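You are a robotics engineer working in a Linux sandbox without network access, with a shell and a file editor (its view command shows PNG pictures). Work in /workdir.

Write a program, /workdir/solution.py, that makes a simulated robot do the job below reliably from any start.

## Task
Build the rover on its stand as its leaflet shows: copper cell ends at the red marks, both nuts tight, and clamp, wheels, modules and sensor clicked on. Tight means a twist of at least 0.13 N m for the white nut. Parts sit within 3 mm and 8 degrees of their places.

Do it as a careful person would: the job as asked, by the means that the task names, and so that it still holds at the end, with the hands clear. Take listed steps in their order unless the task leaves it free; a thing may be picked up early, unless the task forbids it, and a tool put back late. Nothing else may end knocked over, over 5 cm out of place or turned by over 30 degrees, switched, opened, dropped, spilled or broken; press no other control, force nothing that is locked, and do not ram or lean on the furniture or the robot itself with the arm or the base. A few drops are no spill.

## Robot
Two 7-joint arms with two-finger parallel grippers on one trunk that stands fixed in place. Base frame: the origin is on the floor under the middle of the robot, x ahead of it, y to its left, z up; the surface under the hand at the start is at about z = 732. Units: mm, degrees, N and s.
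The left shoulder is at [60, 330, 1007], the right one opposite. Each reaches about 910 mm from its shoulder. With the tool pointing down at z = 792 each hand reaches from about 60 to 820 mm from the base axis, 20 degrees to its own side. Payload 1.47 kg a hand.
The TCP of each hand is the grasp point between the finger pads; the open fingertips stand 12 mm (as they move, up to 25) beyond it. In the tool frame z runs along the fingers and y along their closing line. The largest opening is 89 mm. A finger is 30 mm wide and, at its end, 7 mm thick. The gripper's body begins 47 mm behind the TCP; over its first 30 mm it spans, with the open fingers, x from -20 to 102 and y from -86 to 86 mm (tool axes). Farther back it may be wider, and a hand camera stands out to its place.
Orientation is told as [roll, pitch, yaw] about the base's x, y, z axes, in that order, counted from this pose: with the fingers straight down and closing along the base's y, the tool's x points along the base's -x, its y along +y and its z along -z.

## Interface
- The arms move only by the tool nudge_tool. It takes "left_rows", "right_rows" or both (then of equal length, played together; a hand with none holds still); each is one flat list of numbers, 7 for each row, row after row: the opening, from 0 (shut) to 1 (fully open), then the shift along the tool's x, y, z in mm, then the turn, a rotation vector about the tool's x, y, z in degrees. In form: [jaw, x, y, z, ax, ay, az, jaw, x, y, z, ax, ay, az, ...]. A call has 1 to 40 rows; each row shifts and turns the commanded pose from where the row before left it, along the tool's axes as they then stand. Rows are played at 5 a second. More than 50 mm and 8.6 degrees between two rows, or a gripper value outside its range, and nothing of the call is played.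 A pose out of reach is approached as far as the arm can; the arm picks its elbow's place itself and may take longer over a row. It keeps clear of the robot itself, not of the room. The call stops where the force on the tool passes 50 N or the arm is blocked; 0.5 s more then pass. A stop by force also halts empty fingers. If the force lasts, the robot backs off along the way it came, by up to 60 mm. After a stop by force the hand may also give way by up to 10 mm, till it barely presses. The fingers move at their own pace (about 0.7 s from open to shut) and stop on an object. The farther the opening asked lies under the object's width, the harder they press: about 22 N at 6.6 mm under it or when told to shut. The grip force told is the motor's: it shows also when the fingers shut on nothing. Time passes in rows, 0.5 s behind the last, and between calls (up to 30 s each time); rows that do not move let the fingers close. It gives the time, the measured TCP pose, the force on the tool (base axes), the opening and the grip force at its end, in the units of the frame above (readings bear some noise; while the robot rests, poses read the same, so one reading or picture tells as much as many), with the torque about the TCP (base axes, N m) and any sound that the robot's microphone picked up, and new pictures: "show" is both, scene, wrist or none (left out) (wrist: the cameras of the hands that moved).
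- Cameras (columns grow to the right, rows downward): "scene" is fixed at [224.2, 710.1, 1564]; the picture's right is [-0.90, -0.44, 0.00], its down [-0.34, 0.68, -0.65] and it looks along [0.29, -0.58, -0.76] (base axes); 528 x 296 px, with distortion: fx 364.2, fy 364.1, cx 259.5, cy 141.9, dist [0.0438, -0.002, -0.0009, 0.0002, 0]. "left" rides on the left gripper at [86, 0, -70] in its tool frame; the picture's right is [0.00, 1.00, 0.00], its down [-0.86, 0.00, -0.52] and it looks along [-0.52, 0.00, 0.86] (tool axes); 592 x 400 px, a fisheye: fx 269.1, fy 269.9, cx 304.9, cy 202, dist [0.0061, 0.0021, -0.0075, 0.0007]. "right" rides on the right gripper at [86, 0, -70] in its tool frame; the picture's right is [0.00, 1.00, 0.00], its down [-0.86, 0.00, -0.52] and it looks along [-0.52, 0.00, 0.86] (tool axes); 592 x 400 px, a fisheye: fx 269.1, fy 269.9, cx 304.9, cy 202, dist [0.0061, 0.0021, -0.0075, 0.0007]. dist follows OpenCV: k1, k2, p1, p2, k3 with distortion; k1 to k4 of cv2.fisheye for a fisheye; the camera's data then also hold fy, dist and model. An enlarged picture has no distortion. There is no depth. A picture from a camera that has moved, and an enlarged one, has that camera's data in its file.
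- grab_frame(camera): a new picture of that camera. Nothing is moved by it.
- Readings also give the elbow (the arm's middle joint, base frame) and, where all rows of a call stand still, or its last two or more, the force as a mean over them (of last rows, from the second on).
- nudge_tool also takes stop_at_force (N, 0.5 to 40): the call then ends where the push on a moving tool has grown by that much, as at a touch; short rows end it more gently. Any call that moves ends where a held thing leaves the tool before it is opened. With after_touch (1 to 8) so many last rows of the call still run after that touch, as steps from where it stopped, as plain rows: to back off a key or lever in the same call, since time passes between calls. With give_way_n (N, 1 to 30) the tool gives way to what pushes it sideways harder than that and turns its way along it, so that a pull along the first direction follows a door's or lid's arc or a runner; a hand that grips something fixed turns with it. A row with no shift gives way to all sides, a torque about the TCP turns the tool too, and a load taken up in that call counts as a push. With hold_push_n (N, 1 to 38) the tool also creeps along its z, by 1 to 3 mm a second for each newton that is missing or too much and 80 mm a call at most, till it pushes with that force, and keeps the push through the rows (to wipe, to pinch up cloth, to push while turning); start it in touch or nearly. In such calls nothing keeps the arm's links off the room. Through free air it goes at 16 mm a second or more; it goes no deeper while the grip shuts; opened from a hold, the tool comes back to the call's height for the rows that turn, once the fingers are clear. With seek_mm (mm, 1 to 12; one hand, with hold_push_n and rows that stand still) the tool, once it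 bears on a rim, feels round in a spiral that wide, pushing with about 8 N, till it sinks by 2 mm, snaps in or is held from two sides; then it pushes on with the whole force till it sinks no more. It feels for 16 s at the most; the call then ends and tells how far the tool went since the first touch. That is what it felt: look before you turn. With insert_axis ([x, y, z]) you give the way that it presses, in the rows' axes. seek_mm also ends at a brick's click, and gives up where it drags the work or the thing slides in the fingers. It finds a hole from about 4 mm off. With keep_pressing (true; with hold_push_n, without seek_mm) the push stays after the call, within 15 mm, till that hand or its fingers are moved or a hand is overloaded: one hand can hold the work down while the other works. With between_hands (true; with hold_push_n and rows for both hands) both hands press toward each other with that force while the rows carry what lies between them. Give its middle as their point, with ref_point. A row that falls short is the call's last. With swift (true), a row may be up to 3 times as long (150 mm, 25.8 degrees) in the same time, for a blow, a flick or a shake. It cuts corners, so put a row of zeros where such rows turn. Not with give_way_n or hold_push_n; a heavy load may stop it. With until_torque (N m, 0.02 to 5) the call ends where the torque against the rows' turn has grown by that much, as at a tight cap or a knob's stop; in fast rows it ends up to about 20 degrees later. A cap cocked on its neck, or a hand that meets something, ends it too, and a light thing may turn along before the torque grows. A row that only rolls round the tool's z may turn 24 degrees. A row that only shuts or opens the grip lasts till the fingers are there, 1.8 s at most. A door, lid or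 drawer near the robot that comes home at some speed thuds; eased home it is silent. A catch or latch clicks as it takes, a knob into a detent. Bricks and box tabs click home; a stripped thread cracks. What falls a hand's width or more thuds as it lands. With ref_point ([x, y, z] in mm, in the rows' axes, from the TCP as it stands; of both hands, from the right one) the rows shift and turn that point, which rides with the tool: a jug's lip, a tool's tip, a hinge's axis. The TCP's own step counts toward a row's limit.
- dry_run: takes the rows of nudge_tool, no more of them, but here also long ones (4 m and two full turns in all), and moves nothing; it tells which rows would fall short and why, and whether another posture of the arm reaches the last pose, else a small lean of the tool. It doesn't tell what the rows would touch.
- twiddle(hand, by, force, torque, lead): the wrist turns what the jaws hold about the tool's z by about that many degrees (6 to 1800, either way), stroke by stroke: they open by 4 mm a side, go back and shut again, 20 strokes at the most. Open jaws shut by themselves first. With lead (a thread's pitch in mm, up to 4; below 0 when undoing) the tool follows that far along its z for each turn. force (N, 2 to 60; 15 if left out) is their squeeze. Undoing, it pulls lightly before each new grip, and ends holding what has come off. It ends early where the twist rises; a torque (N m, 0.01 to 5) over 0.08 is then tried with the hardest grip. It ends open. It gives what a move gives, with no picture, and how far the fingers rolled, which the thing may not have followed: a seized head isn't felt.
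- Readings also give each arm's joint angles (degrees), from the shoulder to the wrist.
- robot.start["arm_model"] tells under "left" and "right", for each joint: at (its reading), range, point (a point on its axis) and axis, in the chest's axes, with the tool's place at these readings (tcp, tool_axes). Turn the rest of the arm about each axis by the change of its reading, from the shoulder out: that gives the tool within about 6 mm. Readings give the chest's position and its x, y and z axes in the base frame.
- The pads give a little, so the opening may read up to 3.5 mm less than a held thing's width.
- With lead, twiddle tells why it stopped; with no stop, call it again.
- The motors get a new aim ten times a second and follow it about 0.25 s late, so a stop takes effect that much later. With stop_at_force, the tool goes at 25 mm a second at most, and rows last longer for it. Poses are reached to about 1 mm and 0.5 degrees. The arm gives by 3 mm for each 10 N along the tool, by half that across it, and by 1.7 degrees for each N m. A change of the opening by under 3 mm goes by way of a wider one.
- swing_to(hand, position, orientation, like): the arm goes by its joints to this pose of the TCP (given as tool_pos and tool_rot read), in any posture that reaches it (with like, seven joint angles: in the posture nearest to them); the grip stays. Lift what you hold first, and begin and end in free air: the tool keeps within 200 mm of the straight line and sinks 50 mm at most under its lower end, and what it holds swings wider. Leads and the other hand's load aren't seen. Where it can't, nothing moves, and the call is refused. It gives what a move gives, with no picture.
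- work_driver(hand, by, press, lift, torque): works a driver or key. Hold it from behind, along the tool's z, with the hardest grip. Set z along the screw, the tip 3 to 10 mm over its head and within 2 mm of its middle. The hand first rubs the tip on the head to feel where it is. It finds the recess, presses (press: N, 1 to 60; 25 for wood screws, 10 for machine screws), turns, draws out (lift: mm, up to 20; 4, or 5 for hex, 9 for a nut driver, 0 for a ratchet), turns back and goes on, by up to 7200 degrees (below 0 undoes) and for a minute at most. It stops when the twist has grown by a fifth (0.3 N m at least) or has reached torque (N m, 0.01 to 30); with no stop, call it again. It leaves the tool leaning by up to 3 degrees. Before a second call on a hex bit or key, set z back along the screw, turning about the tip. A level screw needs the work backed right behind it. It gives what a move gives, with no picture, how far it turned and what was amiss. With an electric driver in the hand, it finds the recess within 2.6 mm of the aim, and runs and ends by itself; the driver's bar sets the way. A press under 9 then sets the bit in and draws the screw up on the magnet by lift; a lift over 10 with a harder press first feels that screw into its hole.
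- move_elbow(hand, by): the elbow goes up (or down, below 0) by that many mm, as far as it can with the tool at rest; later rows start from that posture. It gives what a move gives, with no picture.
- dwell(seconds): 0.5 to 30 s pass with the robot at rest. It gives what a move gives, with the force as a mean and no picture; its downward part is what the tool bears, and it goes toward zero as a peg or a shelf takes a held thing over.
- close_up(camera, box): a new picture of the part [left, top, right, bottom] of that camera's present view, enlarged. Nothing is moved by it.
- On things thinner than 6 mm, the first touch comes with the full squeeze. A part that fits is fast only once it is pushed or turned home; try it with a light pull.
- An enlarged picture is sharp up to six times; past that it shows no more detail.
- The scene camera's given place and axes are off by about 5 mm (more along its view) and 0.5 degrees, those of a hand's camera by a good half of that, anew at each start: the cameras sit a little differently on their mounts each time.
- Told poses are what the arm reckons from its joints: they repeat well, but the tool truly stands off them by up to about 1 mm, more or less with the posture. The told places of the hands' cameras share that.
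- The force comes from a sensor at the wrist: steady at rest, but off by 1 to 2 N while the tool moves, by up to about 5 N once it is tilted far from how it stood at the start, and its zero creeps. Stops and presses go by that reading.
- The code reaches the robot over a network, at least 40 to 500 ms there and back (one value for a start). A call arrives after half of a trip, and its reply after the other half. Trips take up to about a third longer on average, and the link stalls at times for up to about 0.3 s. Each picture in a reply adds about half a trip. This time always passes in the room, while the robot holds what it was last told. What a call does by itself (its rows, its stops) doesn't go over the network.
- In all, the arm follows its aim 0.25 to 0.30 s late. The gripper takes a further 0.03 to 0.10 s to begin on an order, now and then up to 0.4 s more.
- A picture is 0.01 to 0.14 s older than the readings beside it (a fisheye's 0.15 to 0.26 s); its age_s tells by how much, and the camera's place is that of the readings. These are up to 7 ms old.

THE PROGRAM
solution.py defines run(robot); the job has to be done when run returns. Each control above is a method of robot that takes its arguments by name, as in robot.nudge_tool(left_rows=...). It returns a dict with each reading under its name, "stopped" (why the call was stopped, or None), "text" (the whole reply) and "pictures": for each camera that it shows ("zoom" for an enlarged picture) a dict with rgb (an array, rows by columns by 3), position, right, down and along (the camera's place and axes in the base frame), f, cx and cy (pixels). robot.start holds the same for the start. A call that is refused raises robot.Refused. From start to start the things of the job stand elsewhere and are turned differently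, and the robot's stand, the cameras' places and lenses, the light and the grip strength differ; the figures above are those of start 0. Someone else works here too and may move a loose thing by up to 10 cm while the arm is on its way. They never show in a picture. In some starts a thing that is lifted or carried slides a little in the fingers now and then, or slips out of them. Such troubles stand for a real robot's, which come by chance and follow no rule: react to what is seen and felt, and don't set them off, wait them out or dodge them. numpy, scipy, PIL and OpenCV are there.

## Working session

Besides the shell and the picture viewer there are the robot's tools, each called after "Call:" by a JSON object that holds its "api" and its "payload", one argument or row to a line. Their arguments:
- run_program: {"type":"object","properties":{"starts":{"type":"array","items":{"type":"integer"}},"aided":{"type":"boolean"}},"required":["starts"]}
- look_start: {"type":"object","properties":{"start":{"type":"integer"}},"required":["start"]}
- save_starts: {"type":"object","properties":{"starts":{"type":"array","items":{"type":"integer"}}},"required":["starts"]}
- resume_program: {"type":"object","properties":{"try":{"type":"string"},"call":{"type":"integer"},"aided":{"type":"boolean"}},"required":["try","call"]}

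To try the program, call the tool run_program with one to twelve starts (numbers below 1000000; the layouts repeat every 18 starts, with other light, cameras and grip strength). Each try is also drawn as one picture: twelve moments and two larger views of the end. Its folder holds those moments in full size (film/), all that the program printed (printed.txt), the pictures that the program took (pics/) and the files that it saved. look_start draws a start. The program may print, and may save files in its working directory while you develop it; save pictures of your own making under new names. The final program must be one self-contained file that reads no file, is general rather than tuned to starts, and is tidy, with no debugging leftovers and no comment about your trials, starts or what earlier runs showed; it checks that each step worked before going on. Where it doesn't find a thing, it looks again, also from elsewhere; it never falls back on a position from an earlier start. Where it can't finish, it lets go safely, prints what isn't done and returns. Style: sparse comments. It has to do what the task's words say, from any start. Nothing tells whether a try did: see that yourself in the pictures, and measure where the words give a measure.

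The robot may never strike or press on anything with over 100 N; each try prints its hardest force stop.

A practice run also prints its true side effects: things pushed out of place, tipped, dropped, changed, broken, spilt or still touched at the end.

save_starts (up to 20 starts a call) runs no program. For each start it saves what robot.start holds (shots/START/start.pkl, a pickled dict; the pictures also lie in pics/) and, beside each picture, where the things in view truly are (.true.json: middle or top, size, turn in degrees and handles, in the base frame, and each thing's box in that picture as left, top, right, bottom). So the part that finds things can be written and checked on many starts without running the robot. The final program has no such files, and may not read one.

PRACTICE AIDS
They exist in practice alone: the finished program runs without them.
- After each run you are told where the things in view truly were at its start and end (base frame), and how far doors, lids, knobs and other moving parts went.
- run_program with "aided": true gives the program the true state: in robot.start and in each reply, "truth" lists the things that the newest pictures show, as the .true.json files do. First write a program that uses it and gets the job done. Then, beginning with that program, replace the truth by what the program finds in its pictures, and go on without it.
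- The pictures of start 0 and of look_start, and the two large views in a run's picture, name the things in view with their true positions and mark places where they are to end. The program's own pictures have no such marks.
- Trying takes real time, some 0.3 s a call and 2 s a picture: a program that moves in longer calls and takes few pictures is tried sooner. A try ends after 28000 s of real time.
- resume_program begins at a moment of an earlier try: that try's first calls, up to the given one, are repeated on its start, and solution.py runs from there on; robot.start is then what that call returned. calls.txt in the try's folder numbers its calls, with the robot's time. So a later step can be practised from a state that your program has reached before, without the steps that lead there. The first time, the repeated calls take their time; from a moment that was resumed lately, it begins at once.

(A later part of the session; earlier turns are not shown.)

Call:
{"api": "run_program", "payload": {
  "starts": [83,90,91,92,93,94,95,96,97,98,99,100]
}}

```text
start 83: the program ran to its end; ended at 1312 s after 462 calls; force stops 0; side effects: none; picture: runs/025_start83/film.png
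truly, at the start (base frame, mm): gear motor middle [666.0, 364.0, 749.0], turned -12.0 degrees; gear motor middle [743.0, 246.0, 749.0], turned -137.0 degrees; battery holder middle [470.0, 149.0, 739.0], turned -87.0 degrees; dry cell middle [471.0, 73.0, 744.0], turned -90.0 degrees; dry cell middle [471.0, 33.0, 744.0], turned -90.0 degrees; dry cell middle [471.0, -3.0, 744.0], turned -90.0 degrees; dry cell middle [471.0, -43.0, 744.0], turned -90.0 degrees; deck board middle [731.0, 91.0, 747.0], turned -93.0 degrees; motor clamp middle [570.0, 240.0, 736.0], turned 94.0 degrees; rover wheel middle [445.0, 318.0, 740.0], turned 58.0 degrees; rover wheel middle [553.0, 336.0, 740.0], turned -143.0 degrees; white nut middle [446.0, -141.0, 739.0], turned -166.0 degrees; white nut middle [627.0, -34.0, 739.0], turned -122.0 degrees; driver module middle [619.0, -114.0, 742.0], turned 53.0 degrees; controller module middle [540.0, -51.0, 739.0], turned -143.0 degrees; range sensor middle [736.0, -131.0, 746.0], turned 96.0 degrees
truly, at the end (base frame, mm): gear motor middle [642.0, 152.0, 769.0], turned -89.0 degrees; gear motor middle [560.0, 152.0, 769.0], turned -89.0 degrees; battery holder middle [601.0, 75.0, 765.0], turned 90.0 degrees; dry cell middle [601.0, 66.0, 769.0], turned -90.0 degrees; dry cell middle [601.0, 102.0, 769.0], turned -90.0 degrees; deck board middle [601.0, 63.0, 787.0], turned -90.0 degrees; motor clamp middle [601.0, 152.0, 785.0], turned 90.0 degrees; rover wheel middle [545.0, 171.0, 769.0], turned 91.0 degrees; rover wheel middle [657.0, 172.0, 769.0], turned 91.0 degrees; white nut middle [601.0, 128.0, 792.0], turned -136.0 degrees; white nut middle [601.0, 25.0, 792.0], turned -170.0 degrees; driver module middle [601.0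, 93.0, 797.0], turned -90.0 degrees; controller module middle [601.0, 59.0, 794.0], turned -91.0 degrees; range sensor middle [601.0, -5.0, 800.0], turned -91.0 degrees; gel tub middle [448.0, -245.0, 749.0], turned -90.0 degrees; spray cap middle [506.0, -245.0, 743.0], turned -90.0 degrees
The rover is built.
t 1312.3 calls 462 cpu 62

start 90: the program ran to its end; ended at 1152 s after 456 calls; force stops 0; side effects: none; picture: runs/025_start90/film.png
truly, at the start (base frame, mm): gear motor middle [579.0, 280.0, 749.0], turned -159.0 degrees; gear motor middle [543.0, 374.0, 749.0], turned 53.0 degrees; battery holder middle [380.0, 161.0, 739.0], turned -162.0 degrees; dry cell middle [371.0, 73.0, 744.0], turned -90.0 degrees; dry cell middle [368.0, 35.0, 744.0], turned -90.0 degrees; dry cell middle [371.0, -3.0, 744.0], turned -90.0 degrees; dry cell middle [371.0, -43.0, 744.0], turned -90.0 degrees; deck board middle [622.0, 89.0, 747.0], turned -100.0 degrees; motor clamp middle [400.0, 241.0, 736.0], turned -83.0 degrees; rover wheel middle [332.0, 334.0, 740.0], turned 50.0 degrees; rover wheel middle [448.0, 317.0, 740.0], turned -141.0 degrees; white nut middle [366.0, -89.0, 739.0], turned -171.0 degrees; white nut middle [359.0, -143.0, 739.0], turned -110.0 degrees; driver module middle [484.0, -73.0, 742.0], turned 24.0 degrees; controller module middle [634.0, -138.0, 739.0], turned 133.0 degrees; range sensor middle [613.0, -54.0, 746.0], turned -62.0 degrees
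truly, at the end (base frame, mm): gear motor middle [543.0, 151.0, 769.0], turned -90.0 degrees; gear motor middle [461.0, 152.0, 769.0], turned -91.0 degrees; battery holder middle [501.0, 76.0, 765.0], turned -90.0 degrees; dry cell middle [501.0, 49.0, 769.0], turned 89.0 degrees; dry cell middle [502.0, 102.0, 769.0], turned -90.0 degrees; deck board middle [502.0, 64.0, 787.0], turned -90.0 degrees; motor clamp middle [502.0, 151.0, 785.0], turned -91.0 degrees; rover wheel middle [447.0, 172.0, 769.0], turned 89.0 degrees; rover wheel middle [557.0, 171.0, 769.0], turned -90.0 degrees; white nut middle [502.0, 127.0, 792.0], turned -80.0 degrees; white nut middle [501.0, 24.0, 792.0], turned -80.0 degrees; driver module middle [502.0, 94.0, 797.0], turned -90.0 degrees; controller module middle [502.0, 60.0, 793.0], turned -90.0 degrees; range sensor middle [501.0, -4.0, 800.0], turned -91.0 degrees; cleaning caddy middle [474.0, -405.0, 744.0], turned -90.0 degrees; key brush middle [458.0, -245.0, 768.0], turned -90.0 degrees
The rover is built.
t 1152.1 calls 456 cpu 64

start 91: the program ran to its end; ended at 1202 s after 458 calls; force stops 0; side effects: none; picture: runs/025_start91/film.png
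truly, at the start (base frame, mm): gear motor middle [676.0, 108.0, 749.0], turned -23.0 degrees; gear motor middle [707.0, 184.0, 749.0], turned 82.0 degrees; battery holder middle [484.0, -10.0, 739.0], turned 151.0 degrees; dry cell middle [471.0, -77.0, 744.0], turned -90.0 degrees; dry cell middle [471.0, -117.0, 744.0], turned -90.0 degrees; dry cell middle [483.0, -171.0, 746.0], turned 178.0 degrees; dry cell middle [427.0, -212.0, 739.0], turned 120.0 degrees; deck board middle [741.0, -100.0, 747.0], turned -88.0 degrees; motor clamp middle [482.0, 78.0, 736.0], turned -117.0 degrees; rover wheel middle [462.0, 212.0, 740.0], turned -143.0 degrees; rover wheel middle [586.0, 131.0, 740.0], turned -71.0 degrees; white nut middle [430.0, -279.0, 739.0], turned -144.0 degrees; white nut middle [583.0, -270.0, 739.0], turned -173.0 degrees; driver module middle [563.0, -205.0, 742.0], turned -166.0 degrees; controller module middle [674.0, -224.0, 739.0], turned 71.0 degrees; range sensor middle [779.0, -288.0, 746.0], turned 178.0 degrees
truly, at the end (base frame, mm): gear motor middle [560.0, 1.0, 769.0], turned -90.0 degrees; gear motor middle [642.0, 2.0, 769.0], turned -90.0 degrees; battery holder middle [601.0, -74.0, 765.0], turned -90.0 degrees; dry cell middle [602.0, -48.0, 769.0], turned -90.0 degrees; dry cell middle [601.0, -65.0, 769.0], turned 90.0 degrees; dry cell middle [602.0, -82.0, 769.0], turned -90.0 degrees; dry cell middle [602.0, -101.0, 769.0], turned 90.0 degrees; deck board middle [602.0, -86.0, 787.0], turned -90.0 degrees; motor clamp middle [601.0, 2.0, 785.0], turned -90.0 degrees; rover wheel middle [545.0, 21.0, 769.0], turned 90.0 degrees; rover wheel middle [657.0, 22.0, 769.0], turned 91.0 degrees; white nut middle [602.0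, -125.0, 792.0], turned -176.0 degrees; white nut middle [601.0, -22.0, 792.0], turned -143.0 degrees; controller module middle [602.0, -90.0, 793.0], turned -90.0 degrees; range sensor middle [603.0, -154.0, 800.0], turned -89.0 degrees; gel tub middle [448.0, -395.0, 749.0], turned -90.0 degrees
The rover is built.
t 1201.9 calls 458 cpu 60

start 92: the program ran to its end; ended at 1428 s after 722 calls; force stops 0; side effects: none; picture: runs/025_start92/film.png
truly, at the start (base frame, mm): gear motor middle [634.0, 120.0, 749.0], turned -73.0 degrees; gear motor middle [529.0, 121.0, 749.0], turned -13.0 degrees; battery holder middle [401.0, 27.0, 739.0], turned -165.0 degrees; dry cell middle [422.0, -15.0, 739.0], turned -74.0 degrees; dry cell middle [419.0, -136.0, 744.0], turned -90.0 degrees; dry cell middle [450.0, -179.0, 742.0], turned 54.0 degrees; dry cell middle [391.0, -235.0, 739.0], turned 28.0 degrees; deck board middle [682.0, -81.0, 747.0], turned -88.0 degrees; motor clamp middle [471.0, 20.0, 736.0], turned -5.0 degrees; rover wheel middle [414.0, 127.0, 740.0], turned 119.0 degrees; rover wheel middle [567.0, 236.0, 740.0], turned -66.0 degrees; white nut middle [451.0, -268.0, 739.0], turned 41.0 degrees; white nut middle [496.0, -307.0, 739.0], turned -78.0 degrees; driver module middle [575.0, -222.0, 742.0], turned -111.0 degrees; controller module middle [507.0, -252.0, 739.0], turned 124.0 degrees; range sensor middle [633.0, -283.0, 746.0], turned -157.0 degrees
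truly, at the end (base frame, mm): gear motor middle [520.0, 2.0, 778.0], turned -91.0 degrees; gear motor middle [593.0, 0.0, 769.0], turned -90.0 degrees; battery holder middle [401.0, 27.0, 739.0], turned -165.0 degrees; dry cell middle [422.0, -15.0, 739.0], turned -74.0 degrees; dry cell middle [419.0, -136.0, 744.0], turned -90.0 degrees; dry cell middle [450.0, -179.0, 742.0], turned 54.0 degrees; dry cell middle [391.0, -235.0, 739.0], turned 28.0 degrees; deck board middle [682.0, -81.0, 747.0], turned -88.0 degrees; motor clamp middle [552.0, 1.0, 787.0], turned -91.0 degrees; rover wheel middle [607.0, 73.0, 740.0], turned -33.0 degrees; rover wheel middle [608.0, 20.0, 769.0], turned -90.0 degrees; white nut middle [451.0, -268.0, 739.0], turned 41.0 degrees; white nut middle [496.0, -307.0, 739.0], turned -78.0 degrees; driver module middle [575.0, -222.0, 742.0], turned -111.0 degrees; controller module middle [507.0, -252.0, 739.0], turned 124.0 degrees; range sensor middle [633.0, -283.0, 746.0], turned -157.0 degrees
right wheel: the left hand did not arrive (out of reach)
right wheel: the right wheel did not go on
right wheel: the right wheel did not go on
right wheel: the right wheel did not go on
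right wheel: the right wheel did not go on
right wheel: the right wheel did not go on
right wheel: the right wheel did not go on
right wheel: the right hand did not arrive (out of reach)
right wheel: the right wheel did not go on
right wheel: the wheel has slid in the fingers
right wheel: the right wheel did not go on
right wheel: the wheel slipped out of the fingers
Stopped, as the wheel slipped out of the fingers. Not done: right wheel, holder, cell 1, cell 2, cell 3, cell 4, deck, rear nut, front nut, driver, controller, sensor
t 1427.7 calls 722 cpu 103

start 93: the program ran to its end; ended at 1245 s after 485 calls; force stops 1, the hardest at 50 N; side effects: none; picture: runs/025_start93/film.png
truly, at the start (base frame, mm): gear motor middle [551.0, 219.0, 749.0], turned -123.0 degrees; gear motor middle [582.0, 131.0, 749.0], turned 154.0 degrees; battery holder middle [395.0, 62.0, 739.0], turned 124.0 degrees; dry cell middle [321.0, -18.0, 739.0], turned 92.0 degrees; dry cell middle [385.0, -30.0, 746.0], turned -160.0 degrees; dry cell middle [360.0, -83.0, 744.0], turned -109.0 degrees; dry cell middle [367.0, -153.0, 745.0], turned 17.0 degrees; deck board middle [640.0, -17.0, 747.0], turned -96.0 degrees; motor clamp middle [410.0, 143.0, 736.0], turned -101.0 degrees; rover wheel middle [344.0, 246.0, 740.0], turned -19.0 degrees; rover wheel middle [463.0, 216.0, 740.0], turned -129.0 degrees; white nut middle [441.0, -189.0, 739.0], turned 87.0 degrees; white nut middle [482.0, -274.0, 739.0], turned -117.0 degrees; driver module middle [507.0, -146.0, 742.0], turned -157.0 degrees; controller module middle [494.0, -230.0, 739.0], turned 94.0 degrees; range sensor middle [548.0, -198.0, 746.0], turned 8.0 degrees
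truly, at the end (base frame, mm): gear motor middle [459.0, 51.0, 769.0], turned -89.0 degrees; gear motor middle [541.0, 52.0, 769.0], turned -89.0 degrees; battery holder middle [501.0, -25.0, 765.0], turned -89.0 degrees; dry cell middle [502.0, -34.0, 769.0], turned -89.0 degrees; dry cell middle [501.0, 1.0, 769.0], turned -89.0 degrees; dry cell middle [501.0, -17.0, 769.0], turned 91.0 degrees; dry cell middle [502.0, -51.0, 769.0], turned 91.0 degrees; deck board middle [501.0, -36.0, 787.0], turned -89.0 degrees; motor clamp middle [500.0, 51.0, 785.0], turned -89.0 degrees; rover wheel middle [444.0, 71.0, 769.0], turned -90.0 degrees; rover wheel middle [555.0, 72.0, 769.0], turned -89.0 degrees; white nut middle [500.0, 27.0, 792.0], turned 114.0 degrees; white nut middle [502.0, -76.0, 792.0], turned 1.0 degrees; driver module middle [501.0, -6.0, 797.0], turned -90.0 degrees; controller module middle [501.0, -41.0, 793.0], turned 90.0 degrees; range sensor middle [502.0, -104.0, 800.0], turned -89.0 degrees
The rover is built.
t 1244.7 calls 485 cpu 72

start 94: the program ran to its end; ended at 1383 s after 519 calls; force stops 0; side effects: none; picture: runs/025_start94/film.png
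truly, at the start (base frame, mm): gear motor middle [611.0, 262.0, 749.0], turned -118.0 degrees; gear motor middle [583.0, 182.0, 749.0], turned -32.0 degrees; battery holder middle [427.0, 103.0, 739.0], turned -2.0 degrees; dry cell middle [340.0, 58.0, 739.0], turned -170.0 degrees; dry cell middle [398.0, -14.0, 743.0], turned -76.0 degrees; dry cell middle [371.0, -53.0, 744.0], turned -90.0 degrees; dry cell middle [423.0, -224.0, 739.0], turned -104.0 degrees; deck board middle [623.0, 53.0, 747.0], turned -80.0 degrees; motor clamp middle [343.0, 178.0, 736.0], turned -26.0 degrees; rover wheel middle [401.0, 275.0, 740.0], turned -154.0 degrees; rover wheel middle [526.0, 272.0, 740.0], turned 45.0 degrees; white nut middle [486.0, -129.0, 739.0], turned -111.0 degrees; white nut middle [415.0, -131.0, 739.0], turned -95.0 degrees; driver module middle [599.0, -77.0, 742.0], turned 99.0 degrees; controller module middle [642.0, -172.0, 739.0], turned -29.0 degrees; range sensor middle [464.0, -90.0, 746.0], turned 85.0 degrees
truly, at the end (base frame, mm): gear motor middle [461.0, 101.0, 769.0], turned -91.0 degrees; gear motor middle [543.0, 101.0, 769.0], turned -91.0 degrees; battery holder middle [501.0, 25.0, 765.0], turned 90.0 degrees; dry cell middle [502.0, 17.0, 769.0], turned -90.0 degrees; dry cell middle [501.0, -1.0, 769.0], turned 90.0 degrees; deck board middle [501.0, 14.0, 787.0], turned -90.0 degrees; motor clamp middle [502.0, 101.0, 785.0], turned 90.0 degrees; rover wheel middle [447.0, 122.0, 769.0], turned 89.0 degrees; rover wheel middle [558.0, 121.0, 769.0], turned 89.0 degrees; white nut middle [502.0, 77.0, 792.0], turned -79.0 degrees; white nut middle [501.0, -26.0, 792.0], turned -74.0 degrees; driver module middle [502.0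, 44.0, 797.0], turned -91.0 degrees; controller module middle [501.0, 10.0, 793.0], turned 89.0 degrees; range sensor middle [501.0, -54.0, 800.0], turned -90.0 degrees; key brush middle [458.0, -295.0, 768.0], turned -90.0 degrees; gel tub middle [348.0, -295.0, 749.0], turned -90.0 degrees
controller: the controller slipped out of the fingers
The rover is built.
t 1382.8 calls 519 cpu 94

start 95: the program ran to its end; ended at 1322 s after 474 calls; force stops 0; side effects: none; picture: runs/025_start95/film.png
truly, at the start (base frame, mm): gear motor middle [633.0, 92.0, 749.0], turned -18.0 degrees; gear motor middle [688.0, 175.0, 749.0], turned -119.0 degrees; battery holder middle [454.0, 19.0, 739.0], turned -88.0 degrees; dry cell middle [461.0, -39.0, 739.0], turned 136.0 degrees; dry cell middle [455.0, -115.0, 744.0], turned 75.0 degrees; dry cell middle [471.0, -153.0, 744.0], turned -90.0 degrees; dry cell middle [471.0, -193.0, 744.0], turned -90.0 degrees; deck board middle [721.0, -45.0, 747.0], turned -87.0 degrees; motor clamp middle [509.0, 108.0, 736.0], turned 115.0 degrees; rover wheel middle [483.0, 188.0, 740.0], turned 59.0 degrees; rover wheel middle [580.0, 230.0, 740.0], turned -93.0 degrees; white nut middle [422.0, -258.0, 739.0], turned 77.0 degrees; white nut middle [554.0, -177.0, 739.0], turned -27.0 degrees; driver module middle [674.0, -178.0, 742.0], turned -44.0 degrees; controller module middle [615.0, -236.0, 739.0], turned 120.0 degrees; range sensor middle [723.0, -223.0, 746.0], turned -175.0 degrees
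truly, at the end (base frame, mm): gear motor middle [642.0, 2.0, 769.0], turned -90.0 degrees; gear motor middle [560.0, 1.0, 769.0], turned -90.0 degrees; battery holder middle [602.0, -74.0, 765.0], turned 90.0 degrees; dry cell middle [601.0, -48.0, 769.0], turned 90.0 degrees; dry cell middle [601.0, -65.0, 769.0], turned 90.0 degrees; dry cell middle [601.0, -83.0, 769.0], turned -90.0 degrees; dry cell middle [601.0, -100.0, 769.0], turned 90.0 degrees; deck board middle [601.0, -87.0, 787.0], turned -90.0 degrees; motor clamp middle [601.0, 2.0, 785.0], turned -90.0 degrees; rover wheel middle [545.0, 21.0, 769.0], turned 90.0 degrees; rover wheel middle [656.0, 22.0, 769.0], turned 90.0 degrees; white nut middle [602.0, -125.0, 792.0], turned -104.0 degrees; white nut middle [601.0, -22.0, 792.0], turned 123.0 degrees; driver module middle [601.0, -57.0, 797.0], turned 90.0 degrees; controller module middle [601.0, -91.0, 793.0], turned -90.0 degrees; range sensor middle [602.0, -155.0, 800.0], turned -90.0 degrees
rear nut: the nut is not where it was
The rover is built.
t 1322.3 calls 474 cpu 89

start 96: the program ran to its end; ended at 1203 s after 452 calls; force stops 0; side effects: none; picture: runs/025_start96/film.png
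truly, at the start (base frame, mm): gear motor middle [612.0, 124.0, 749.0], turned 175.0 degrees; gear motor middle [457.0, 191.0, 749.0], turned -173.0 degrees; battery holder middle [393.0, 82.0, 739.0], turned -164.0 degrees; dry cell middle [313.0, -25.0, 739.0], turned 57.0 degrees; dry cell middle [386.0, -42.0, 744.0], turned -109.0 degrees; dry cell middle [322.0, -93.0, 739.0], turned -42.0 degrees; dry cell middle [457.0, -183.0, 739.0], turned 113.0 degrees; deck board middle [645.0, -11.0, 747.0], turned -86.0 degrees; motor clamp middle [388.0, 144.0, 736.0], turned -91.0 degrees; rover wheel middle [368.0, 214.0, 740.0], turned -75.0 degrees; rover wheel middle [586.0, 220.0, 740.0], turned -3.0 degrees; white nut middle [395.0, -205.0, 739.0], turned 13.0 degrees; white nut middle [401.0, -250.0, 739.0], turned 138.0 degrees; driver module middle [567.0, -150.0, 742.0], turned 79.0 degrees; controller module middle [610.0, -227.0, 739.0], turned 55.0 degrees; range sensor middle [514.0, -227.0, 746.0], turned -4.0 degrees
truly, at the end (base frame, mm): gear motor middle [459.0, 51.0, 769.0], turned -89.0 degrees; gear motor middle [541.0, 52.0, 769.0], turned -89.0 degrees; battery holder middle [501.0, -24.0, 765.0], turned -89.0 degrees; dry cell middle [501.0, -33.0, 769.0], turned -89.0 degrees; dry cell middle [501.0, 2.0, 769.0], turned -89.0 degrees; dry cell middle [501.0, -16.0, 769.0], turned 91.0 degrees; deck board middle [501.0, -36.0, 787.0], turned -89.0 degrees; motor clamp middle [500.0, 51.0, 785.0], turned 91.0 degrees; rover wheel middle [444.0, 71.0, 769.0], turned -89.0 degrees; rover wheel middle [555.0, 72.0, 769.0], turned 91.0 degrees; white nut middle [501.0, 27.0, 792.0], turned 43.0 degrees; white nut middle [502.0, -76.0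, 792.0], turned -59.0 degrees; driver module middle [500.0, -6.0, 797.0], turned 91.0 degrees; controller module middle [501.0, -40.0, 793.0], turned 91.0 degrees; range sensor middle [501.0, -104.0, 800.0], turned -89.0 degrees; key brush middle [458.0, -345.0, 768.0], turned -90.0 degrees
The rover is built.
t 1202.6 calls 452 cpu 61

start 97: the program ran to its end; ended at 1303 s after 481 calls; force stops 0; side effects: none; picture: runs/025_start97/film.png
truly, at the start (base frame, mm): gear motor middle [392.0, 75.0, 749.0], turned -91.0 degrees; gear motor middle [638.0, 160.0, 749.0], turned 176.0 degrees; battery holder middle [462.0, 71.0, 739.0], turned -90.0 degrees; dry cell middle [450.0, -34.0, 742.0], turned -37.0 degrees; dry cell middle [364.0, -88.0, 739.0], turned -166.0 degrees; dry cell middle [420.0, -81.0, 744.0], turned -85.0 degrees; dry cell middle [393.0, -219.0, 739.0], turned -69.0 degrees; deck board middle [678.0, -12.0, 747.0], turned -77.0 degrees; motor clamp middle [439.0, 147.0, 736.0], turned -95.0 degrees; rover wheel middle [413.0, 227.0, 740.0], turned -6.0 degrees; rover wheel middle [522.0, 209.0, 740.0], turned -77.0 degrees; white nut middle [505.0, -148.0, 739.0], turned -120.0 degrees; white nut middle [480.0, -242.0, 739.0], turned -68.0 degrees; driver module middle [565.0, -167.0, 742.0], turned 52.0 degrees; controller module middle [529.0, -244.0, 739.0], turned 118.0 degrees; range sensor middle [593.0, -218.0, 746.0], turned -124.0 degrees
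truly, at the end (base frame, mm): gear motor middle [509.0, 51.0, 769.0], turned -89.0 degrees; gear motor middle [591.0, 52.0, 769.0], turned -89.0 degrees; battery holder middle [551.0, -24.0, 765.0], turned -89.0 degrees; dry cell middle [551.0, -32.0, 769.0], turned -89.0 degrees; dry cell middle [552.0, -50.0, 769.0], turned 91.0 degrees; deck board middle [551.0, -37.0, 787.0], turned -90.0 degrees; motor clamp middle [550.0, 51.0, 785.0], turned -89.0 degrees; rover wheel middle [494.0, 71.0, 769.0], turned -89.0 degrees; rover wheel middle [605.0, 72.0, 769.0], turned 91.0 degrees; white nut middle [551.0, 27.0, 792.0], turned -89.0 degrees; white nut middle [552.0, -76.0, 792.0], turned 123.0 degrees; driver module middle [551.0, -7.0, 797.0], turned 90.0 degrees; controller module middle [551.0, -41.0, 793.0], turned 91.0 degrees; range sensor middle [552.0, -105.0, 800.0], turned -90.0 degrees; gel tub middle [398.0, -345.0, 749.0], turned -90.0 degrees; key brush middle [508.0, -345.0, 768.0], turned -90.0 degrees
The rover is built.
t 1303.2 calls 481 cpu 87

start 98: the program ran to its end; ended at 1230 s after 476 calls; force stops 0; side effects: none; picture: runs/025_start98/film.png
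truly, at the start (base frame, mm): gear motor middle [724.0, 160.0, 749.0], turned -177.0 degrees; gear motor middle [704.0, 211.0, 749.0], turned 9.0 degrees; battery holder middle [457.0, -5.0, 739.0], turned -30.0 degrees; dry cell middle [471.0, -77.0, 744.0], turned -90.0 degrees; dry cell middle [423.0, -102.0, 739.0], turned 114.0 degrees; dry cell middle [471.0, -153.0, 744.0], turned -90.0 degrees; dry cell middle [471.0, -193.0, 744.0], turned -90.0 degrees; deck board middle [742.0, 44.0, 744.0], turned -96.0 degrees; motor clamp middle [644.0, 101.0, 736.0], turned -173.0 degrees; rover wheel middle [473.0, 176.0, 740.0], turned -97.0 degrees; rover wheel middle [570.0, 192.0, 740.0], turned 136.0 degrees; white nut middle [542.0, -248.0, 739.0], turned 39.0 degrees; white nut middle [454.0, -254.0, 739.0], turned -43.0 degrees; driver module middle [643.0, -191.0, 742.0], turned 74.0 degrees; controller module middle [658.0, -263.0, 739.0], turned -145.0 degrees; range sensor middle [708.0, -200.0, 746.0], turned -20.0 degrees
truly, at the end (base frame, mm): gear motor middle [641.0, 2.0, 769.0], turned -90.0 degrees; gear motor middle [560.0, 1.0, 769.0], turned -90.0 degrees; battery holder middle [601.0, -74.0, 765.0], turned 90.0 degrees; dry cell middle [602.0, -83.0, 769.0], turned -90.0 degrees; dry cell middle [602.0, -101.0, 769.0], turned -90.0 degrees; dry cell middle [602.0, -48.0, 769.0], turned -90.0 degrees; dry cell middle [602.0, -65.0, 769.0], turned 90.0 degrees; deck board middle [601.0, -86.0, 787.0], turned -90.0 degrees; motor clamp middle [601.0, 1.0, 785.0], turned -89.0 degrees; rover wheel middle [545.0, 21.0, 769.0], turned -89.0 degrees; rover wheel middle [656.0, 22.0, 769.0], turned -90.0 degrees; white nut middle [601.0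, -23.0, 792.0], turned 70.0 degrees; white nut middle [602.0, -126.0, 792.0], turned -77.0 degrees; driver module middle [601.0, -56.0, 797.0], turned -90.0 degrees; controller module middle [601.0, -90.0, 793.0], turned -90.0 degrees; range sensor middle [601.0, -154.0, 800.0], turned -90.0 degrees
right wheel: the fingers did not close on the wheel
right wheel: the wheel is not where it was
The rover is built.
t 1229.5 calls 476 cpu 79

start 99: the program ran to its end; ended at 1357 s after 497 calls; force stops 0; side effects: none; picture: runs/025_start99/film.png
truly, at the start (base frame, mm): gear motor middle [520.0, 243.0, 749.0], turned -84.0 degrees; gear motor middle [597.0, 298.0, 749.0], turned 90.0 degrees; battery holder middle [392.0, 90.0, 739.0], turned 76.0 degrees; dry cell middle [371.0, 23.0, 744.0], turned -90.0 degrees; dry cell middle [374.0, -16.0, 744.0], turned -93.0 degrees; dry cell middle [371.0, -53.0, 744.0], turned -90.0 degrees; dry cell middle [454.0, -164.0, 739.0], turned -170.0 degrees; deck board middle [616.0, 164.0, 743.0], turned -70.0 degrees; motor clamp middle [368.0, 200.0, 736.0], turned 11.0 degrees; rover wheel middle [377.0, 297.0, 740.0], turned 117.0 degrees; rover wheel middle [458.0, 275.0, 740.0], turned -90.0 degrees; white nut middle [321.0, -165.0, 739.0], turned 133.0 degrees; white nut middle [369.0, -223.0, 739.0], turned 60.0 degrees; driver module middle [482.0, -100.0, 742.0], turned -46.0 degrees; controller module middle [503.0, -204.0, 739.0], turned 135.0 degrees; range sensor middle [551.0, -154.0, 746.0], turned 159.0 degrees
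truly, at the end (base frame, mm): gear motor middle [459.0, 101.0, 769.0], turned -89.0 degrees; gear motor middle [541.0, 102.0, 769.0], turned -89.0 degrees; battery holder middle [501.0, 25.0, 765.0], turned -89.0 degrees; dry cell middle [500.0, -1.0, 769.0], turned 91.0 degrees; deck board middle [500.0, 14.0, 787.0], turned -90.0 degrees; motor clamp middle [500.0, 101.0, 785.0], turned 91.0 degrees; rover wheel middle [444.0, 121.0, 769.0], turned 91.0 degrees; rover wheel middle [555.0, 122.0, 769.0], turned -90.0 degrees; white nut middle [500.0, 77.0, 792.0], turned 164.0 degrees; white nut middle [501.0, -26.0, 792.0], turned -137.0 degrees; driver module middle [500.0, 44.0, 797.0], turned -89.0 degrees; controller module middle [500.0, 10.0, 794.0], turned 92.0 degrees; range sensor middle [501.0, -54.0, 800.0], turned -90.0 degrees; key brush middle [458.0, -295.0, 768.0], turned -90.0 degrees; gel tub middle [348.0, -295.0, 749.0], turned -90.0 degrees; spray cap middle [406.0, -295.0, 743.0], turned -90.0 degrees
The rover is built.
t 1357.0 calls 497 cpu 111

start 100: the program ran to its end; ended at 1295 s after 484 calls; force stops 0; side effects: none; picture: runs/025_start100/film.png
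truly, at the start (base frame, mm): gear motor middle [612.0, 160.0, 749.0], turned -115.0 degrees; gear motor middle [664.0, 208.0, 749.0], turned 86.0 degrees; battery holder middle [444.0, 63.0, 739.0], turned -114.0 degrees; dry cell middle [421.0, -27.0, 744.0], turned -90.0 degrees; dry cell middle [362.0, -48.0, 739.0], turned -1.0 degrees; dry cell middle [363.0, -121.0, 739.0], turned 33.0 degrees; dry cell middle [399.0, -205.0, 739.0], turned -62.0 degrees; deck board middle [681.0, 25.0, 747.0], turned -95.0 degrees; motor clamp middle [400.0, 177.0, 736.0], turned -131.0 degrees; rover wheel middle [433.0, 252.0, 740.0], turned 0.0 degrees; rover wheel middle [533.0, 197.0, 740.0], turned 70.0 degrees; white nut middle [387.0, -251.0, 739.0], turned -3.0 degrees; white nut middle [506.0, -213.0, 739.0], turned 68.0 degrees; driver module middle [622.0, -132.0, 742.0], turned 101.0 degrees; controller module middle [627.0, -256.0, 739.0], turned 18.0 degrees; range sensor middle [552.0, -182.0, 746.0], turned 22.0 degrees
truly, at the end (base frame, mm): gear motor middle [510.0, 51.0, 769.0], turned -90.0 degrees; gear motor middle [591.0, 52.0, 769.0], turned -89.0 degrees; battery holder middle [551.0, -25.0, 765.0], turned 91.0 degrees; dry cell middle [550.0, -16.0, 769.0], turned 90.0 degrees; dry cell middle [551.0, -33.0, 769.0], turned -90.0 degrees; dry cell middle [551.0, -51.0, 769.0], turned 89.0 degrees; deck board middle [552.0, -37.0, 787.0], turned -89.0 degrees; motor clamp middle [551.0, 51.0, 785.0], turned -90.0 degrees; rover wheel middle [495.0, 71.0, 769.0], turned -90.0 degrees; rover wheel middle [606.0, 72.0, 769.0], turned 76.0 degrees; white nut middle [552.0, -76.0, 792.0], turned -18.0 degrees; white nut middle [551.0, 27.0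, 792.0], turned 96.0 degrees; driver module middle [552.0, -7.0, 797.0], turned -89.0 degrees; controller module middle [552.0, -41.0, 793.0], turned 91.0 degrees; range sensor middle [553.0, -105.0, 800.0], turned -89.0 degrees; gel tub middle [398.0, -345.0, 749.0], turned -90.0 degrees
left wheel: the wheel has slid in the fingers
The rover is built.
t 1294.6 calls 484 cpu 67
```

```bash
cd /workdir; sed -n '/===== .*motor/,/===== right wheel/p' runs/025_start92/log.txt | cut -c1-230
```

```text
 103.5 ===== left motor #59 cpu 18 rss 339
 112.5 inspect motor [529.24 121.16 748.46] up [-0.  0.  1.] moved [3.  1.7] [0.7, 0.68] v001
 112.5 PICK #61 motor left cost 4.3 w 64 open 77 lean -20 ('to', 55, array([539., 165., 742.]))
 116.4 confirm [-0.23  0.43 -0.75  0.65  0.04  0.02] [0.64, 0.65, 0.56] v002
 120.3    #65 nudge stop_=5 [526.8 111.4 758.1] F [ 0.2 -0.2  0.3] gap 76.8 | 
 123.2   picked gap 64.0 force 26.3
 130.9 held [ 0.36 -0.36  0.09 -0.14 -0.03 -0.4 ] [0.63, 0.63] v003
 134.3    #71 nudge stop_=3 [528.3 144.8 758.3] F [-0.4 -0.4 -0.5] gap 64.0 | 
 141.4 inspect motor [529.9  148.72 742.43] up [-0.   -1.   -0.01] moved [3.3 0.4] [0.69, 0.67] v004
 141.4 PICK #75 motor left cost 0.0 w 18 open 31 lean 0 
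 145.1 confirm [-0.02 -0.03 -0.08  0.48 -0.12  0.46] [0.78, 0.72, 0.78] v005
 148.8    #79 nudge stop_=5 [531.5 156.5 765.4] F [-0.2 -0.6  0.2] gap 30.8 | 
 152.1   picked gap 18.0 force 27.1
 157.2 held [-0.2   0.1   0.08  0.44 -0.21  0.08] [0.7, 0.7] v006
 157.2 base [ 0.22 -0.09  0.15 -0.    0.   -0.01] play [ 0.22 -0.09 -0.01] [0.67] v007
 158.5 lined [ 0.32  0.14 -0.43  0.07  0.02 -0.12] 1 goal [584.07  -1.2  800.4 ]
 161.0    #85 nudge stop_=5 [584.   -1.7 791.9] F [-0.6  0.   0. ] gap 18.0 | stopped in row 9 :   asked
 162.6    #86 nudge hold_=8 [585.   -2.4 791.4] F [-1.1  0.9  7.1] gap 18.0 | 
 162.6 PUSHED [ 0.84  0.49 -0.17  0.22  0.23  0.13]
 166.9 base [ 0.13 -0.22  0.24  0.   -0.    0.35] play [ 0.35 -0.31  0.34] [0.67] v008
 166.9 SEATED left motor [-0.13  0.34  0.65  0.78  1.04 -0.04] [0.75] v009
 166.9 ===== right motor #90 cpu 23 rss 339
 170.7 inspect motor [633.51 120.54 748.38] up [-0. -0.  1.] moved [1.8 0.2] [0.7, 0.64] v010
 170.7 PICK #92 motor left cost 5.0 w 64 open 77 lean -20 ('to', 55, array([631., 135., 742.]))
 174.5 confirm [-0.18  0.05 -0.01 -0.02 -0.11 -0.01] [0.68, 0.64, 0.63] v011
 178.5    #96 nudge stop_=5 [642.6 123.5 758.1] F [-0.3  0.3  0.2] gap 76.8 | 
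 181.3   picked gap 64.0 force 25.6
 187.2 held [ 0.23  0.05 -0.48 -0.07  1.02  0.41] [0.65, 0.67] v012
 190.6    #102 nudge stop_=3 [632.4 157.1 758.6] F [ 0.2 -0.5 -0.5] gap 64.0 | 
 199.8 inspect motor [632.09 153.37 742.91] up [0.   1.   0.02] moved [2.7 1.3] [0.67, 0.63] v013
 199.8 PICK #106 motor left cost 0.0 w 18 open 31 lean 0 
 203.2 confirm [-0.13  0.29  0.35  1.95  0.16 -1.16] [0.79, 0.66, 0.73] v014
 206.9    #110 nudge stop_=5 [629.2 146.3 765.5] F [-0.4 -0.3  0.2] gap 31.2 | 
 209.8   picked gap 18.0 force 24.1
 214.1 held [-0.28 -0.2   0.08 -0.39  0.64 -0.01] [0.71, 0.71] v015
 214.1 base [-0.57 -0.39  0.11 -0.    0.   -0.08] play [-0.22 -0.7   0.26] [0.65] v016
 215.6 lined [-0.41 -0.02 -0.19  0.32 -0.31 -0.26] 1 goal [516.93  -1.48 800.67]
 218.1    #116 nudge stop_=5 [517.9  -2.6 791.8] F [-0.6 -0.1  1.3] gap 18.0 | 
 219.7    #117 nudge hold_=8 [518.2  -3.  791.4] F [-2.3  0.5  8.4] gap 18.0 | 
 219.7 PUSHED [ 0.88  1.02 -0.51 -0.21 -0.02  0.26]
 224.1 base [ 0.08  1.05  0.19 -0.    0.   -1.21] play [-0.14  0.35 -0.94] [0.66] v017
 224.1 SEATED right motor [-0.11  0.16 -0.35  0.36  0.77  0.26] [0.73] v018
 224.1 ===== clamp #121 cpu 26 rss 339
 227.4 NOT inspected holder [415.21  33.02 739.12] up [0. 0. 1.] moved [0. 0.] [0.31, 0.4] v019
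 230.6 inspect cell [421.77 -14.77 739.07] up [-0.  0.  1.] moved [4.6 7.5] [0.84, 0.84] v020
 234.0 inspect clamp [470.53  20.96 736.36] up [ 0. -0.  1.] moved [  4.7 178.1] [0.93, 0.92] v021
 234.0 PICK #127 clamp left cost 2.4 w 84 open 89 lean 0 ('to', 0, array([531., 131., 736.]))
 237.4 confirm [-0.17 -0.2  -0.12 -0.05 -0.   -0.04] [0.83, 0.82, 0.82] v022
 241.0    #131 nudge stop_=5 [471.5  20.3 749.5] F [-0.2 -0.3  0.1] gap 88.8 | 
 243.9   picked gap 84.0 force 25.7
 248.1 held [ 0.26 -0.08 -0.24  0.06 -0.14  0.05] [0.89, 0.9] v023
 251.4    #137 nudge stop_=3 [532. 129. 750.] F [-0.1 -0.1  0.2] gap 84.0 | 
 267.9 IDENTIFY True clamp [531.83 130.14 736.62] up [-0.  0.  1.] top 732.0 q 0.85 2s truth None v026
 276.9 inspect clamp [532.11 130.08 736.34] up [0. 0. 1.] moved [0.4 0.3] [0.89, 0.88] v027
 276.9 PICK #147 clamp left cost 0.0 w 16 open 29 lean 0 
 280.2 confirm [-0.23 -0.72  0.02  0.02 -0.04  0.02] [0.96, 0.86, 0.94] v028
 283.9    #151 nudge stop_=5 [543.2 129.5 758.9] F [-0.4 -0.1  0.5] gap 28.8 | 
 286.8   picked gap 16.0 force 27.1
 289.8 held [ 0.13 -0.17  0.51 -0.3  -0.    0.33] [0.78, 0.79] v029
 289.8 base [ 0.09 -0.14  0.06 -0.    0.   -0.04] play [-0.05  0.21 -0.98] [0.68] v030
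 291.2 lined [-0.17 -0.15 -0.05 -0.22 -0.01  0.05] 1 goal [563.72   2.11 818.25]
 294.0    #157 nudge stop_=5 [564.1   0.9 807.4] F [-2.4  1.4  4.1] gap 16.0 | heard: snap
 295.6    #158 nudge hold_=8 [564.    1.4 806.8] F [-6.3  3.   9.1] gap 16.0 | 
 295.6 PUSHED [-0.06  0.09  0.15 -0.12 -0.17 -0.05]
 300.0 ===== left wheel #161 cpu 33 rss 339
 306.5 inspect wheel [567.27 236.27 740.04] up [ 0. -0.  1.] moved [3.2 0. ] [0.85, 0.85] v031
 306.5 PICK #163 wheel left cost 4.3 w 56 open 69 lean -30 ('to', 60, array([547., 164., 760.]))
 315.2 confirm [-0.45 -0.32 -0.25 -0.12 -0.01 -0.  ] [0.88, 0.73, 0.83] v032
 318.8    #167 nudge stop_=5 [567.  234.5 761.2] F [-0.5 -0.3  0. ] gap 68.8 | 
 321.7   picked gap 55.6 force 24.6
 325.4 held [ 1.06 -0.49 -0.03 -1.04 -1.97  0.6 ] [0.82, 0.82] v033
 328.7    #173 nudge stop_=3 [561.6 187.7 762. ] F [0.2 0.7 0.2] gap 55.6 | 
 343.0 inspect wheel [550.67 170.48 759.93] up [ 1. -0. -0.] moved [0.5 0.4] [0.74, 0.75] v034
 343.0 PICK #178 wheel left cost 0.0 w 56 open 69 lean 0 
 346.1 confirm [-0.35 -0.09 -0.07 -0.01 -0.13 -0.  ] [0.72, 0.72, 0.73] v035
 350.1    #182 nudge stop_=5 [554.1 175.5 774.6] F [-0.6 -0.2 -0.1] gap 68.8 | 
 353.4   picked gap 54.8 force 22.4
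 356.9 held [ 0.32 -0.08  1.78 -0.   -0.75  0.17] [0.81, 0.82] v036
 356.9 base [ 0.17  0.41 -0.01  0.   -0.    0.17] play [ 0.13  0.61 -0.81] [0.74] v037
 359.5 lined [-0.41  0.41  0.02  0.07 -0.27  0.29] 2 goal [627.97  21.22 781.71]
 362.5    #189 nudge stop_=5 [614.5  21.2 782.1] F [-0.1 -0.2 -0.3] gap 54.4 | 
 364.1    #190 nudge hold_=8 [610.1  22.  783.2] F [ 7.5 -1.9 -2.5] gap 54.4 | heard: snap
 364.1 PUSHED [-1.28 -4.81  1.06  0.43 -0.18  0.21]
 368.9 ===== right wheel #193 cpu 38 rss 339
```

```bash
cd /workdir; grep -n -i "force\b\|50 N" runs/025_start93/log.txt | grep -v picked | cut -c1-300; grep -n "stop" runs/025_start93/calls.txt | grep -v stop_at | head
```

```text
155: 541.5    #278 nudge  [361.2 -83.7 769.1] F [ 0.3 -0.2  1. ] gap 49.2 | stops so far: 1, the hardest at 50 N / stopped in row 1 : the force on the tool passed its limit at 50 N (the readings are from after the stop)
160: 553.0    #283 nudge stop_=5 [502.1 -15.2 798.1] F [-0.9 -0.1  3.4] gap 49.2 | stops so far: 1, the hardest at 50 N
161: 564.3    #284 nudge hold_=9 seek_=3 [500.1 -15.4 796.2] F [ 0.3 -0.7  0.5] gap 49.2 | the left tool went since the first touch: [-1.9, -0.2, -1.8] / stops so far: 1, the hardest at 50 N / stopped in row 5 : it sank and bears again, or is held from two sides
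172: 579.5    #295 nudge stop_=5 [321.1 -17.6 763.7] F [-0.3 -0.5  0.1] gap 62.9 | stops so far: 1, the hardest at 50 N
177: 595.2    #303 nudge stop_=5 [499.3 -32.8 797. ] F [ 0.6 -1.2  2. ] gap 48.7 | stops so far: 1, the hardest at 50 N
188: 615.5    #314 nudge stop_=5 [ 369.5 -159.7  769.8] F [-0.7  0.  -0.4] gap 62.9 | stops so far: 1, the hardest at 50 N
193: 628.1    #322 nudge stop_=5 [501.1 -49.8 798.4] F [-0.2 -0.5  2.7] gap 48.7 | stops so far: 1, the hardest at 50 N
194: 638.8    #323 nudge hold_=9 seek_=3 [502.1 -52.2 795.8] F [-0.4  0.4  0.5] gap 49.2 | the left tool went since the first touch: [0.9, -1.9, -2.4] / stops so far: 1, the hardest at 50 N / stopped in row 5 : it sank and bears again, or is held from two sides
202: 654.8    #332 nudge stop_=5 [639.3 -20.8 772.4] F [ 0.2 -0.4  0.3] gap 27.6 | stops so far: 1, the hardest at 50 N
207: 665.6    #338 nudge stop_=5 [500.9 -42.  812.5] F [-0.1 -0.8  1. ] gap 15.6 | stops so far: 1, the hardest at 50 N
208: 667.3    #339 nudge hold_=8 [501.4 -42.5 812.5] F [-2.3  0.7  8.6] gap 15.6 | stops so far: 1, the hardest at 50 N
216: 688.4    #349 nudge stop_=5 [ 441.7 -189.8  765.7] F [ 0.  -0.2  0.4] gap 33.6 | stops so far: 1, the hardest at 50 N
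221: 702.5    #357 nudge stop_=5 [500.9  26.6 823.2] F [ 0.2 -0.5  0.7] gap 20.9 | stops so far: 1, the hardest at 50 N / stopped in row 9 :   asked
223: 721.5    #358 twidd hand=left by=360 force=15 torqu=0.2 lead=0.8 [499.9  26.7 822.2] F [ 0.1 -0.5  0.2] gap 31.9 | stops so far: 1, the hardest at 50 N / fingers rolled: 360.0 / strokes: 3
224: 722.8    #359 nudge stop_=5 [502.2  26.3 820.4] F [-0.2 -0.4  0.3] gap 31.9 | stops so far: 1, the hardest at 50 N
225: 751.0    #360 twidd hand=left by=360 force=15 torqu=0.2 lead=0.2 [502.5  26.8 819.1] F [ 0.1 -0.4  0.3] gap 31.9 | stops so far: 1, the hardest at 50 N / fingers rolled: 360.0 / strokes: 4
226: 752.0    #361 nudge stop_=5 [501.4  26.2 819.2] F [ 0.2 -0.3  0.3] gap 31.9 | stops so far: 1, the hardest at 50 N
227: 780.0    #362 twidd hand=left by=360 force=15 torqu=0.2 lead=0.2 [501.2  26.4 819.6] F [ 0.2 -0.5  0.4] gap 31.9 | stops so far: 1, the hardest at 50 N / fingers rolled: 360.0 / strokes: 4
228: 781.0    #363 nudge stop_=5 [501.3  26.5 819.7] F [ 0.2 -0.3  0.4] gap 31.9 | stops so far: 1, the hardest at 50 N
229: 808.3    #364 twidd hand=left by=360 force=15 torqu=0.2 lead=0.2 [501.8  26.4 819.3] F [ 0.1 -0.3  0.1] gap 31.9 | stops so far: 1, the hardest at 50 N / fingers rolled: 360.0 / strokes: 4
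230: 809.4    #365 nudge stop_=5 [501.8  26.4 819.3] F [ 0.  -0.2  0.2] gap 31.9 | stops so far: 1, the hardest at 50 N
231: 836.7    #366 twidd hand=left by=360 force=15 torqu=0.2 lead=0.2 [501.   26.7 819.2] F [ 0.3 -0.4  0.3] gap 31.7 | stops so far: 1, the hardest at 50 N / fingers rolled: 360.0 / strokes: 4
232: 837.8    #367 nudge stop_=5 [502.4  26.1 820.6] F [ 0.2 -0.2  0.6] gap 31.7 | stops so far: 1, the hardest at 50 N
233: 865.1    #368 twidd hand=left by=360 force=15 torqu=0.2 lead=0.2 [501.9  26.2 820.3] F [ 0.5 -0.4  0.4] gap 31.7 | stops so far: 1, the hardest at 50 N / fingers rolled: 360.0 / strokes: 4
234: 866.2    #369 nudge stop_=5 [501.9  26.2 820.3] F [ 0.3 -0.4  0.5] gap 31.7 | stops so far: 1, the hardest at 50 N
235: 878.1    #370 twidd hand=left by=360 force=15 torqu=0.2 lead=0.2 [502.8  26.3 820.3] F [ 0.1 -0.4  0.3] gap 31.7 | stops so far: 1, the hardest at 50 N / fingers rolled: 10.0 / strokes: 2 / stopped: the twist at the wrist rose to the torque asked for
243: 898.4    #383 nudge stop_=5 [ 483.3 -273.7  766.4] F [-0.3  0.   0. ] gap 33.6 | stops so far: 1, the hardest at 50 N
248: 912.2    #389 nudge stop_=5 [501.8 -74.8 823.5] F [-0.2  0.5  0.5] gap 20.9 | stops so far: 1, the hardest at 50 N / stopped in row 9 :   asked
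250: 938.4    #390 twidd hand=right by=360 force=15 torqu=0.2 lead=0.8 [502.  -75.4 822.5] F [-0.2  0.4 -0.1] gap 31.9 | stops so far: 1, the hardest at 50 N / fingers rolled: 360.0 / strokes: 3
251: 939.7    #391 nudge stop_=5 [500.9 -75.7 820.4] F [-0.1  0.5 -0.1] gap 31.9 | stops so far: 1, the hardest at 50 N
252: 965.8    #392 twidd hand=right by=360 force=15 torqu=0.2 lead=0.2 [501.1 -75.1 819.7] F [-0.1  0.3  0.1] gap 31.7 | stops so far: 1, the hardest at 50 N / fingers rolled: 360.0 / strokes: 3
253: 966.9    #393 nudge stop_=5 [501.4 -75.9 821. ] F [-0.1  0.4  0. ] gap 31.7 | stops so far: 1, the hardest at 50 N
254: 993.6    #394 twidd hand=right by=360 force=15 torqu=0.2 lead=0.2 [501.1 -75.9 820.3] F [0.  0.3 0.1] gap 31.7 | stops so far: 1, the hardest at 50 N / fingers rolled: 360.0 / strokes: 3
255: 994.7    #395 nudge stop_=5 [502.3 -75.5 820.1] F [-0.2  0.3  0.1] gap 31.7 | stops so far: 1, the hardest at 50 N
256:1021.5    #396 twidd hand=right by=360 force=15 torqu=0.2 lead=0.2 [501.6 -75.1 819.5] F [0.  0.3 0. ] gap 31.7 | stops so far: 1, the hardest at 50 N / fingers rolled: 360.0 / strokes: 3
257:1022.5    #397 nudge stop_=5 [501.7 -75.  821. ] F [-0.1  0.3 -0.1] gap 31.7 | stops so far: 1, the hardest at 50 N
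258:1050.0    #398 twidd hand=right by=360 force=15 torqu=0.2 lead=0.2 [502.  -74.8 819.9] F [ 0.1  0.2 -0.1] gap 31.7 | stops so far: 1, the hardest at 50 N / fingers rolled: 360.0 / strokes: 3
259:1051.0    #399 nudge stop_=5 [500.7 -75.2 820.8] F [0.  0.5 0. ] gap 31.7 | stops so far: 1, the hardest at 50 N
260:1078.7    #400 twidd hand=right by=360 force=15 torqu=0.2 lead=0.2 [501.4 -75.7 820.5] F [ 0.   0.4 -0.2] gap 31.7 | stops so far: 1, the hardest at 50 N / fingers rolled: 360.0 / strokes: 3
261:1079.8    #401 nudge stop_=5 [501.1 -74.4 820.5] F [ 0.   0.3 -0.1] gap 31.7 | stops so far: 1, the hardest at 50 N
262:1093.9    #402 twidd hand=right by=360 force=15 torqu=0.2 lead=0.2 [500.9 -74.1 819.2] F [ 0.1  0.3 -0.3] gap 31.7 | stops so far: 1, the hardest at 50 N / fingers rolled: 36.0 / strokes: 2 / stopped: the twist at the wrist rose to the torque asked for
270:1110.6    #413 nudge stop_=5 [ 511.  -154.3  762.8] F [0.1 0.4 0. ] gap 31.9 | stops so far: 1, the hardest at 50 N
273:1120.0    #419 nudge stop_=3 [ 606.4 -167.6  762.8] F [-0.1  0.3  0. ] gap 18.7 | stops so far: 1, the hardest at 50 N / stopped in row 6 :   asked
278:1153.6    #433 nudge stop_=5 [ 600.  -159.1  760.9] F [0.1 0.2 0.1] gap 48.7 | stops so far: 1, the hardest at 50 N
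283:1163.5    #439 nudge stop_=5 [500.5  -7.1 815.4] F [-0.4  0.7  1.6] gap 36.0 | heard: snap / stops so far: 1, the hardest at 50 N
284:1165.2    #440 nudge hold_=8 [500.7  -7.1 815.2] F [-2.9 -1.2  7.8] gap 36.0 | stops so far: 1, the hardest at 50 N
290:1180.5    #449 nudge stop_=5 [ 494.3 -229.4  760.4] F [0.1 0.4 0.3] gap 48.5 | stops so far: 1, the hardest at 50 N
295:1192.3    #457 nudge stop_=5 [501.  -40.7 821.9] F [ 0.1 -0.2  0. ] gap 36.0 | stops so far: 1, the hardest at 50 N / stopped in row 4 :   asked
296:1195.8    #458 nudge hold_=9 seek_=3 [501.1 -40.4 815.8] F [0.  0.  0.5] gap 36.0 | the right tool went since the first touch: [0.0, -0.1, -3.9] / heard: snap / stops so far: 1, the hardest at 50 N / stopped in row 5 : it sank and bears again, or is held from two sides
297:1197.5    #459 nudge hold_=8 [501.3 -40.7 814.4] F [-3.  -1.9  7.8] gap 36.0 | stops so far: 1, the hardest at 50 N
303:1214.6    #468 nudge stop_=5 [ 546.2 -197.3  766.3] F [0.  0.4 0.4] gap 56.9 | stops so far: 1, the hardest at 50 N
308:1226.7    #475 nudge stop_=5 [ 502.2 -101.1  821.7] F [-0.1  0.2  2.5] gap 43.9 | stops so far: 1, the hardest at 50 N
309:1228.4    #476 nudge hold_=9 seek_=3 [ 501.7 -101.7  820.7] F [0.2 0.5 1.3] gap 43.9 | the right tool went since the first touch: [-0.5, -0.6, -0.7] / heard: snap / stops so far: 1, the hardest at 50 N / stopped in row 5 : it sank and bears again, or is held from two sides
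310:1230.0    #477 nudge hold_=8 [ 501.9 -101.7  820.6] F [-3.1 -1.3  8.4] gap 43.9 | stops so far: 1, the hardest at 50 N
313:1244.7    #485 swing hand=right [ 381.  -420.  1050.2] F [-0.1  0.5 -0.1] gap 88.8 | stops so far: 1, the hardest at 50 N
```

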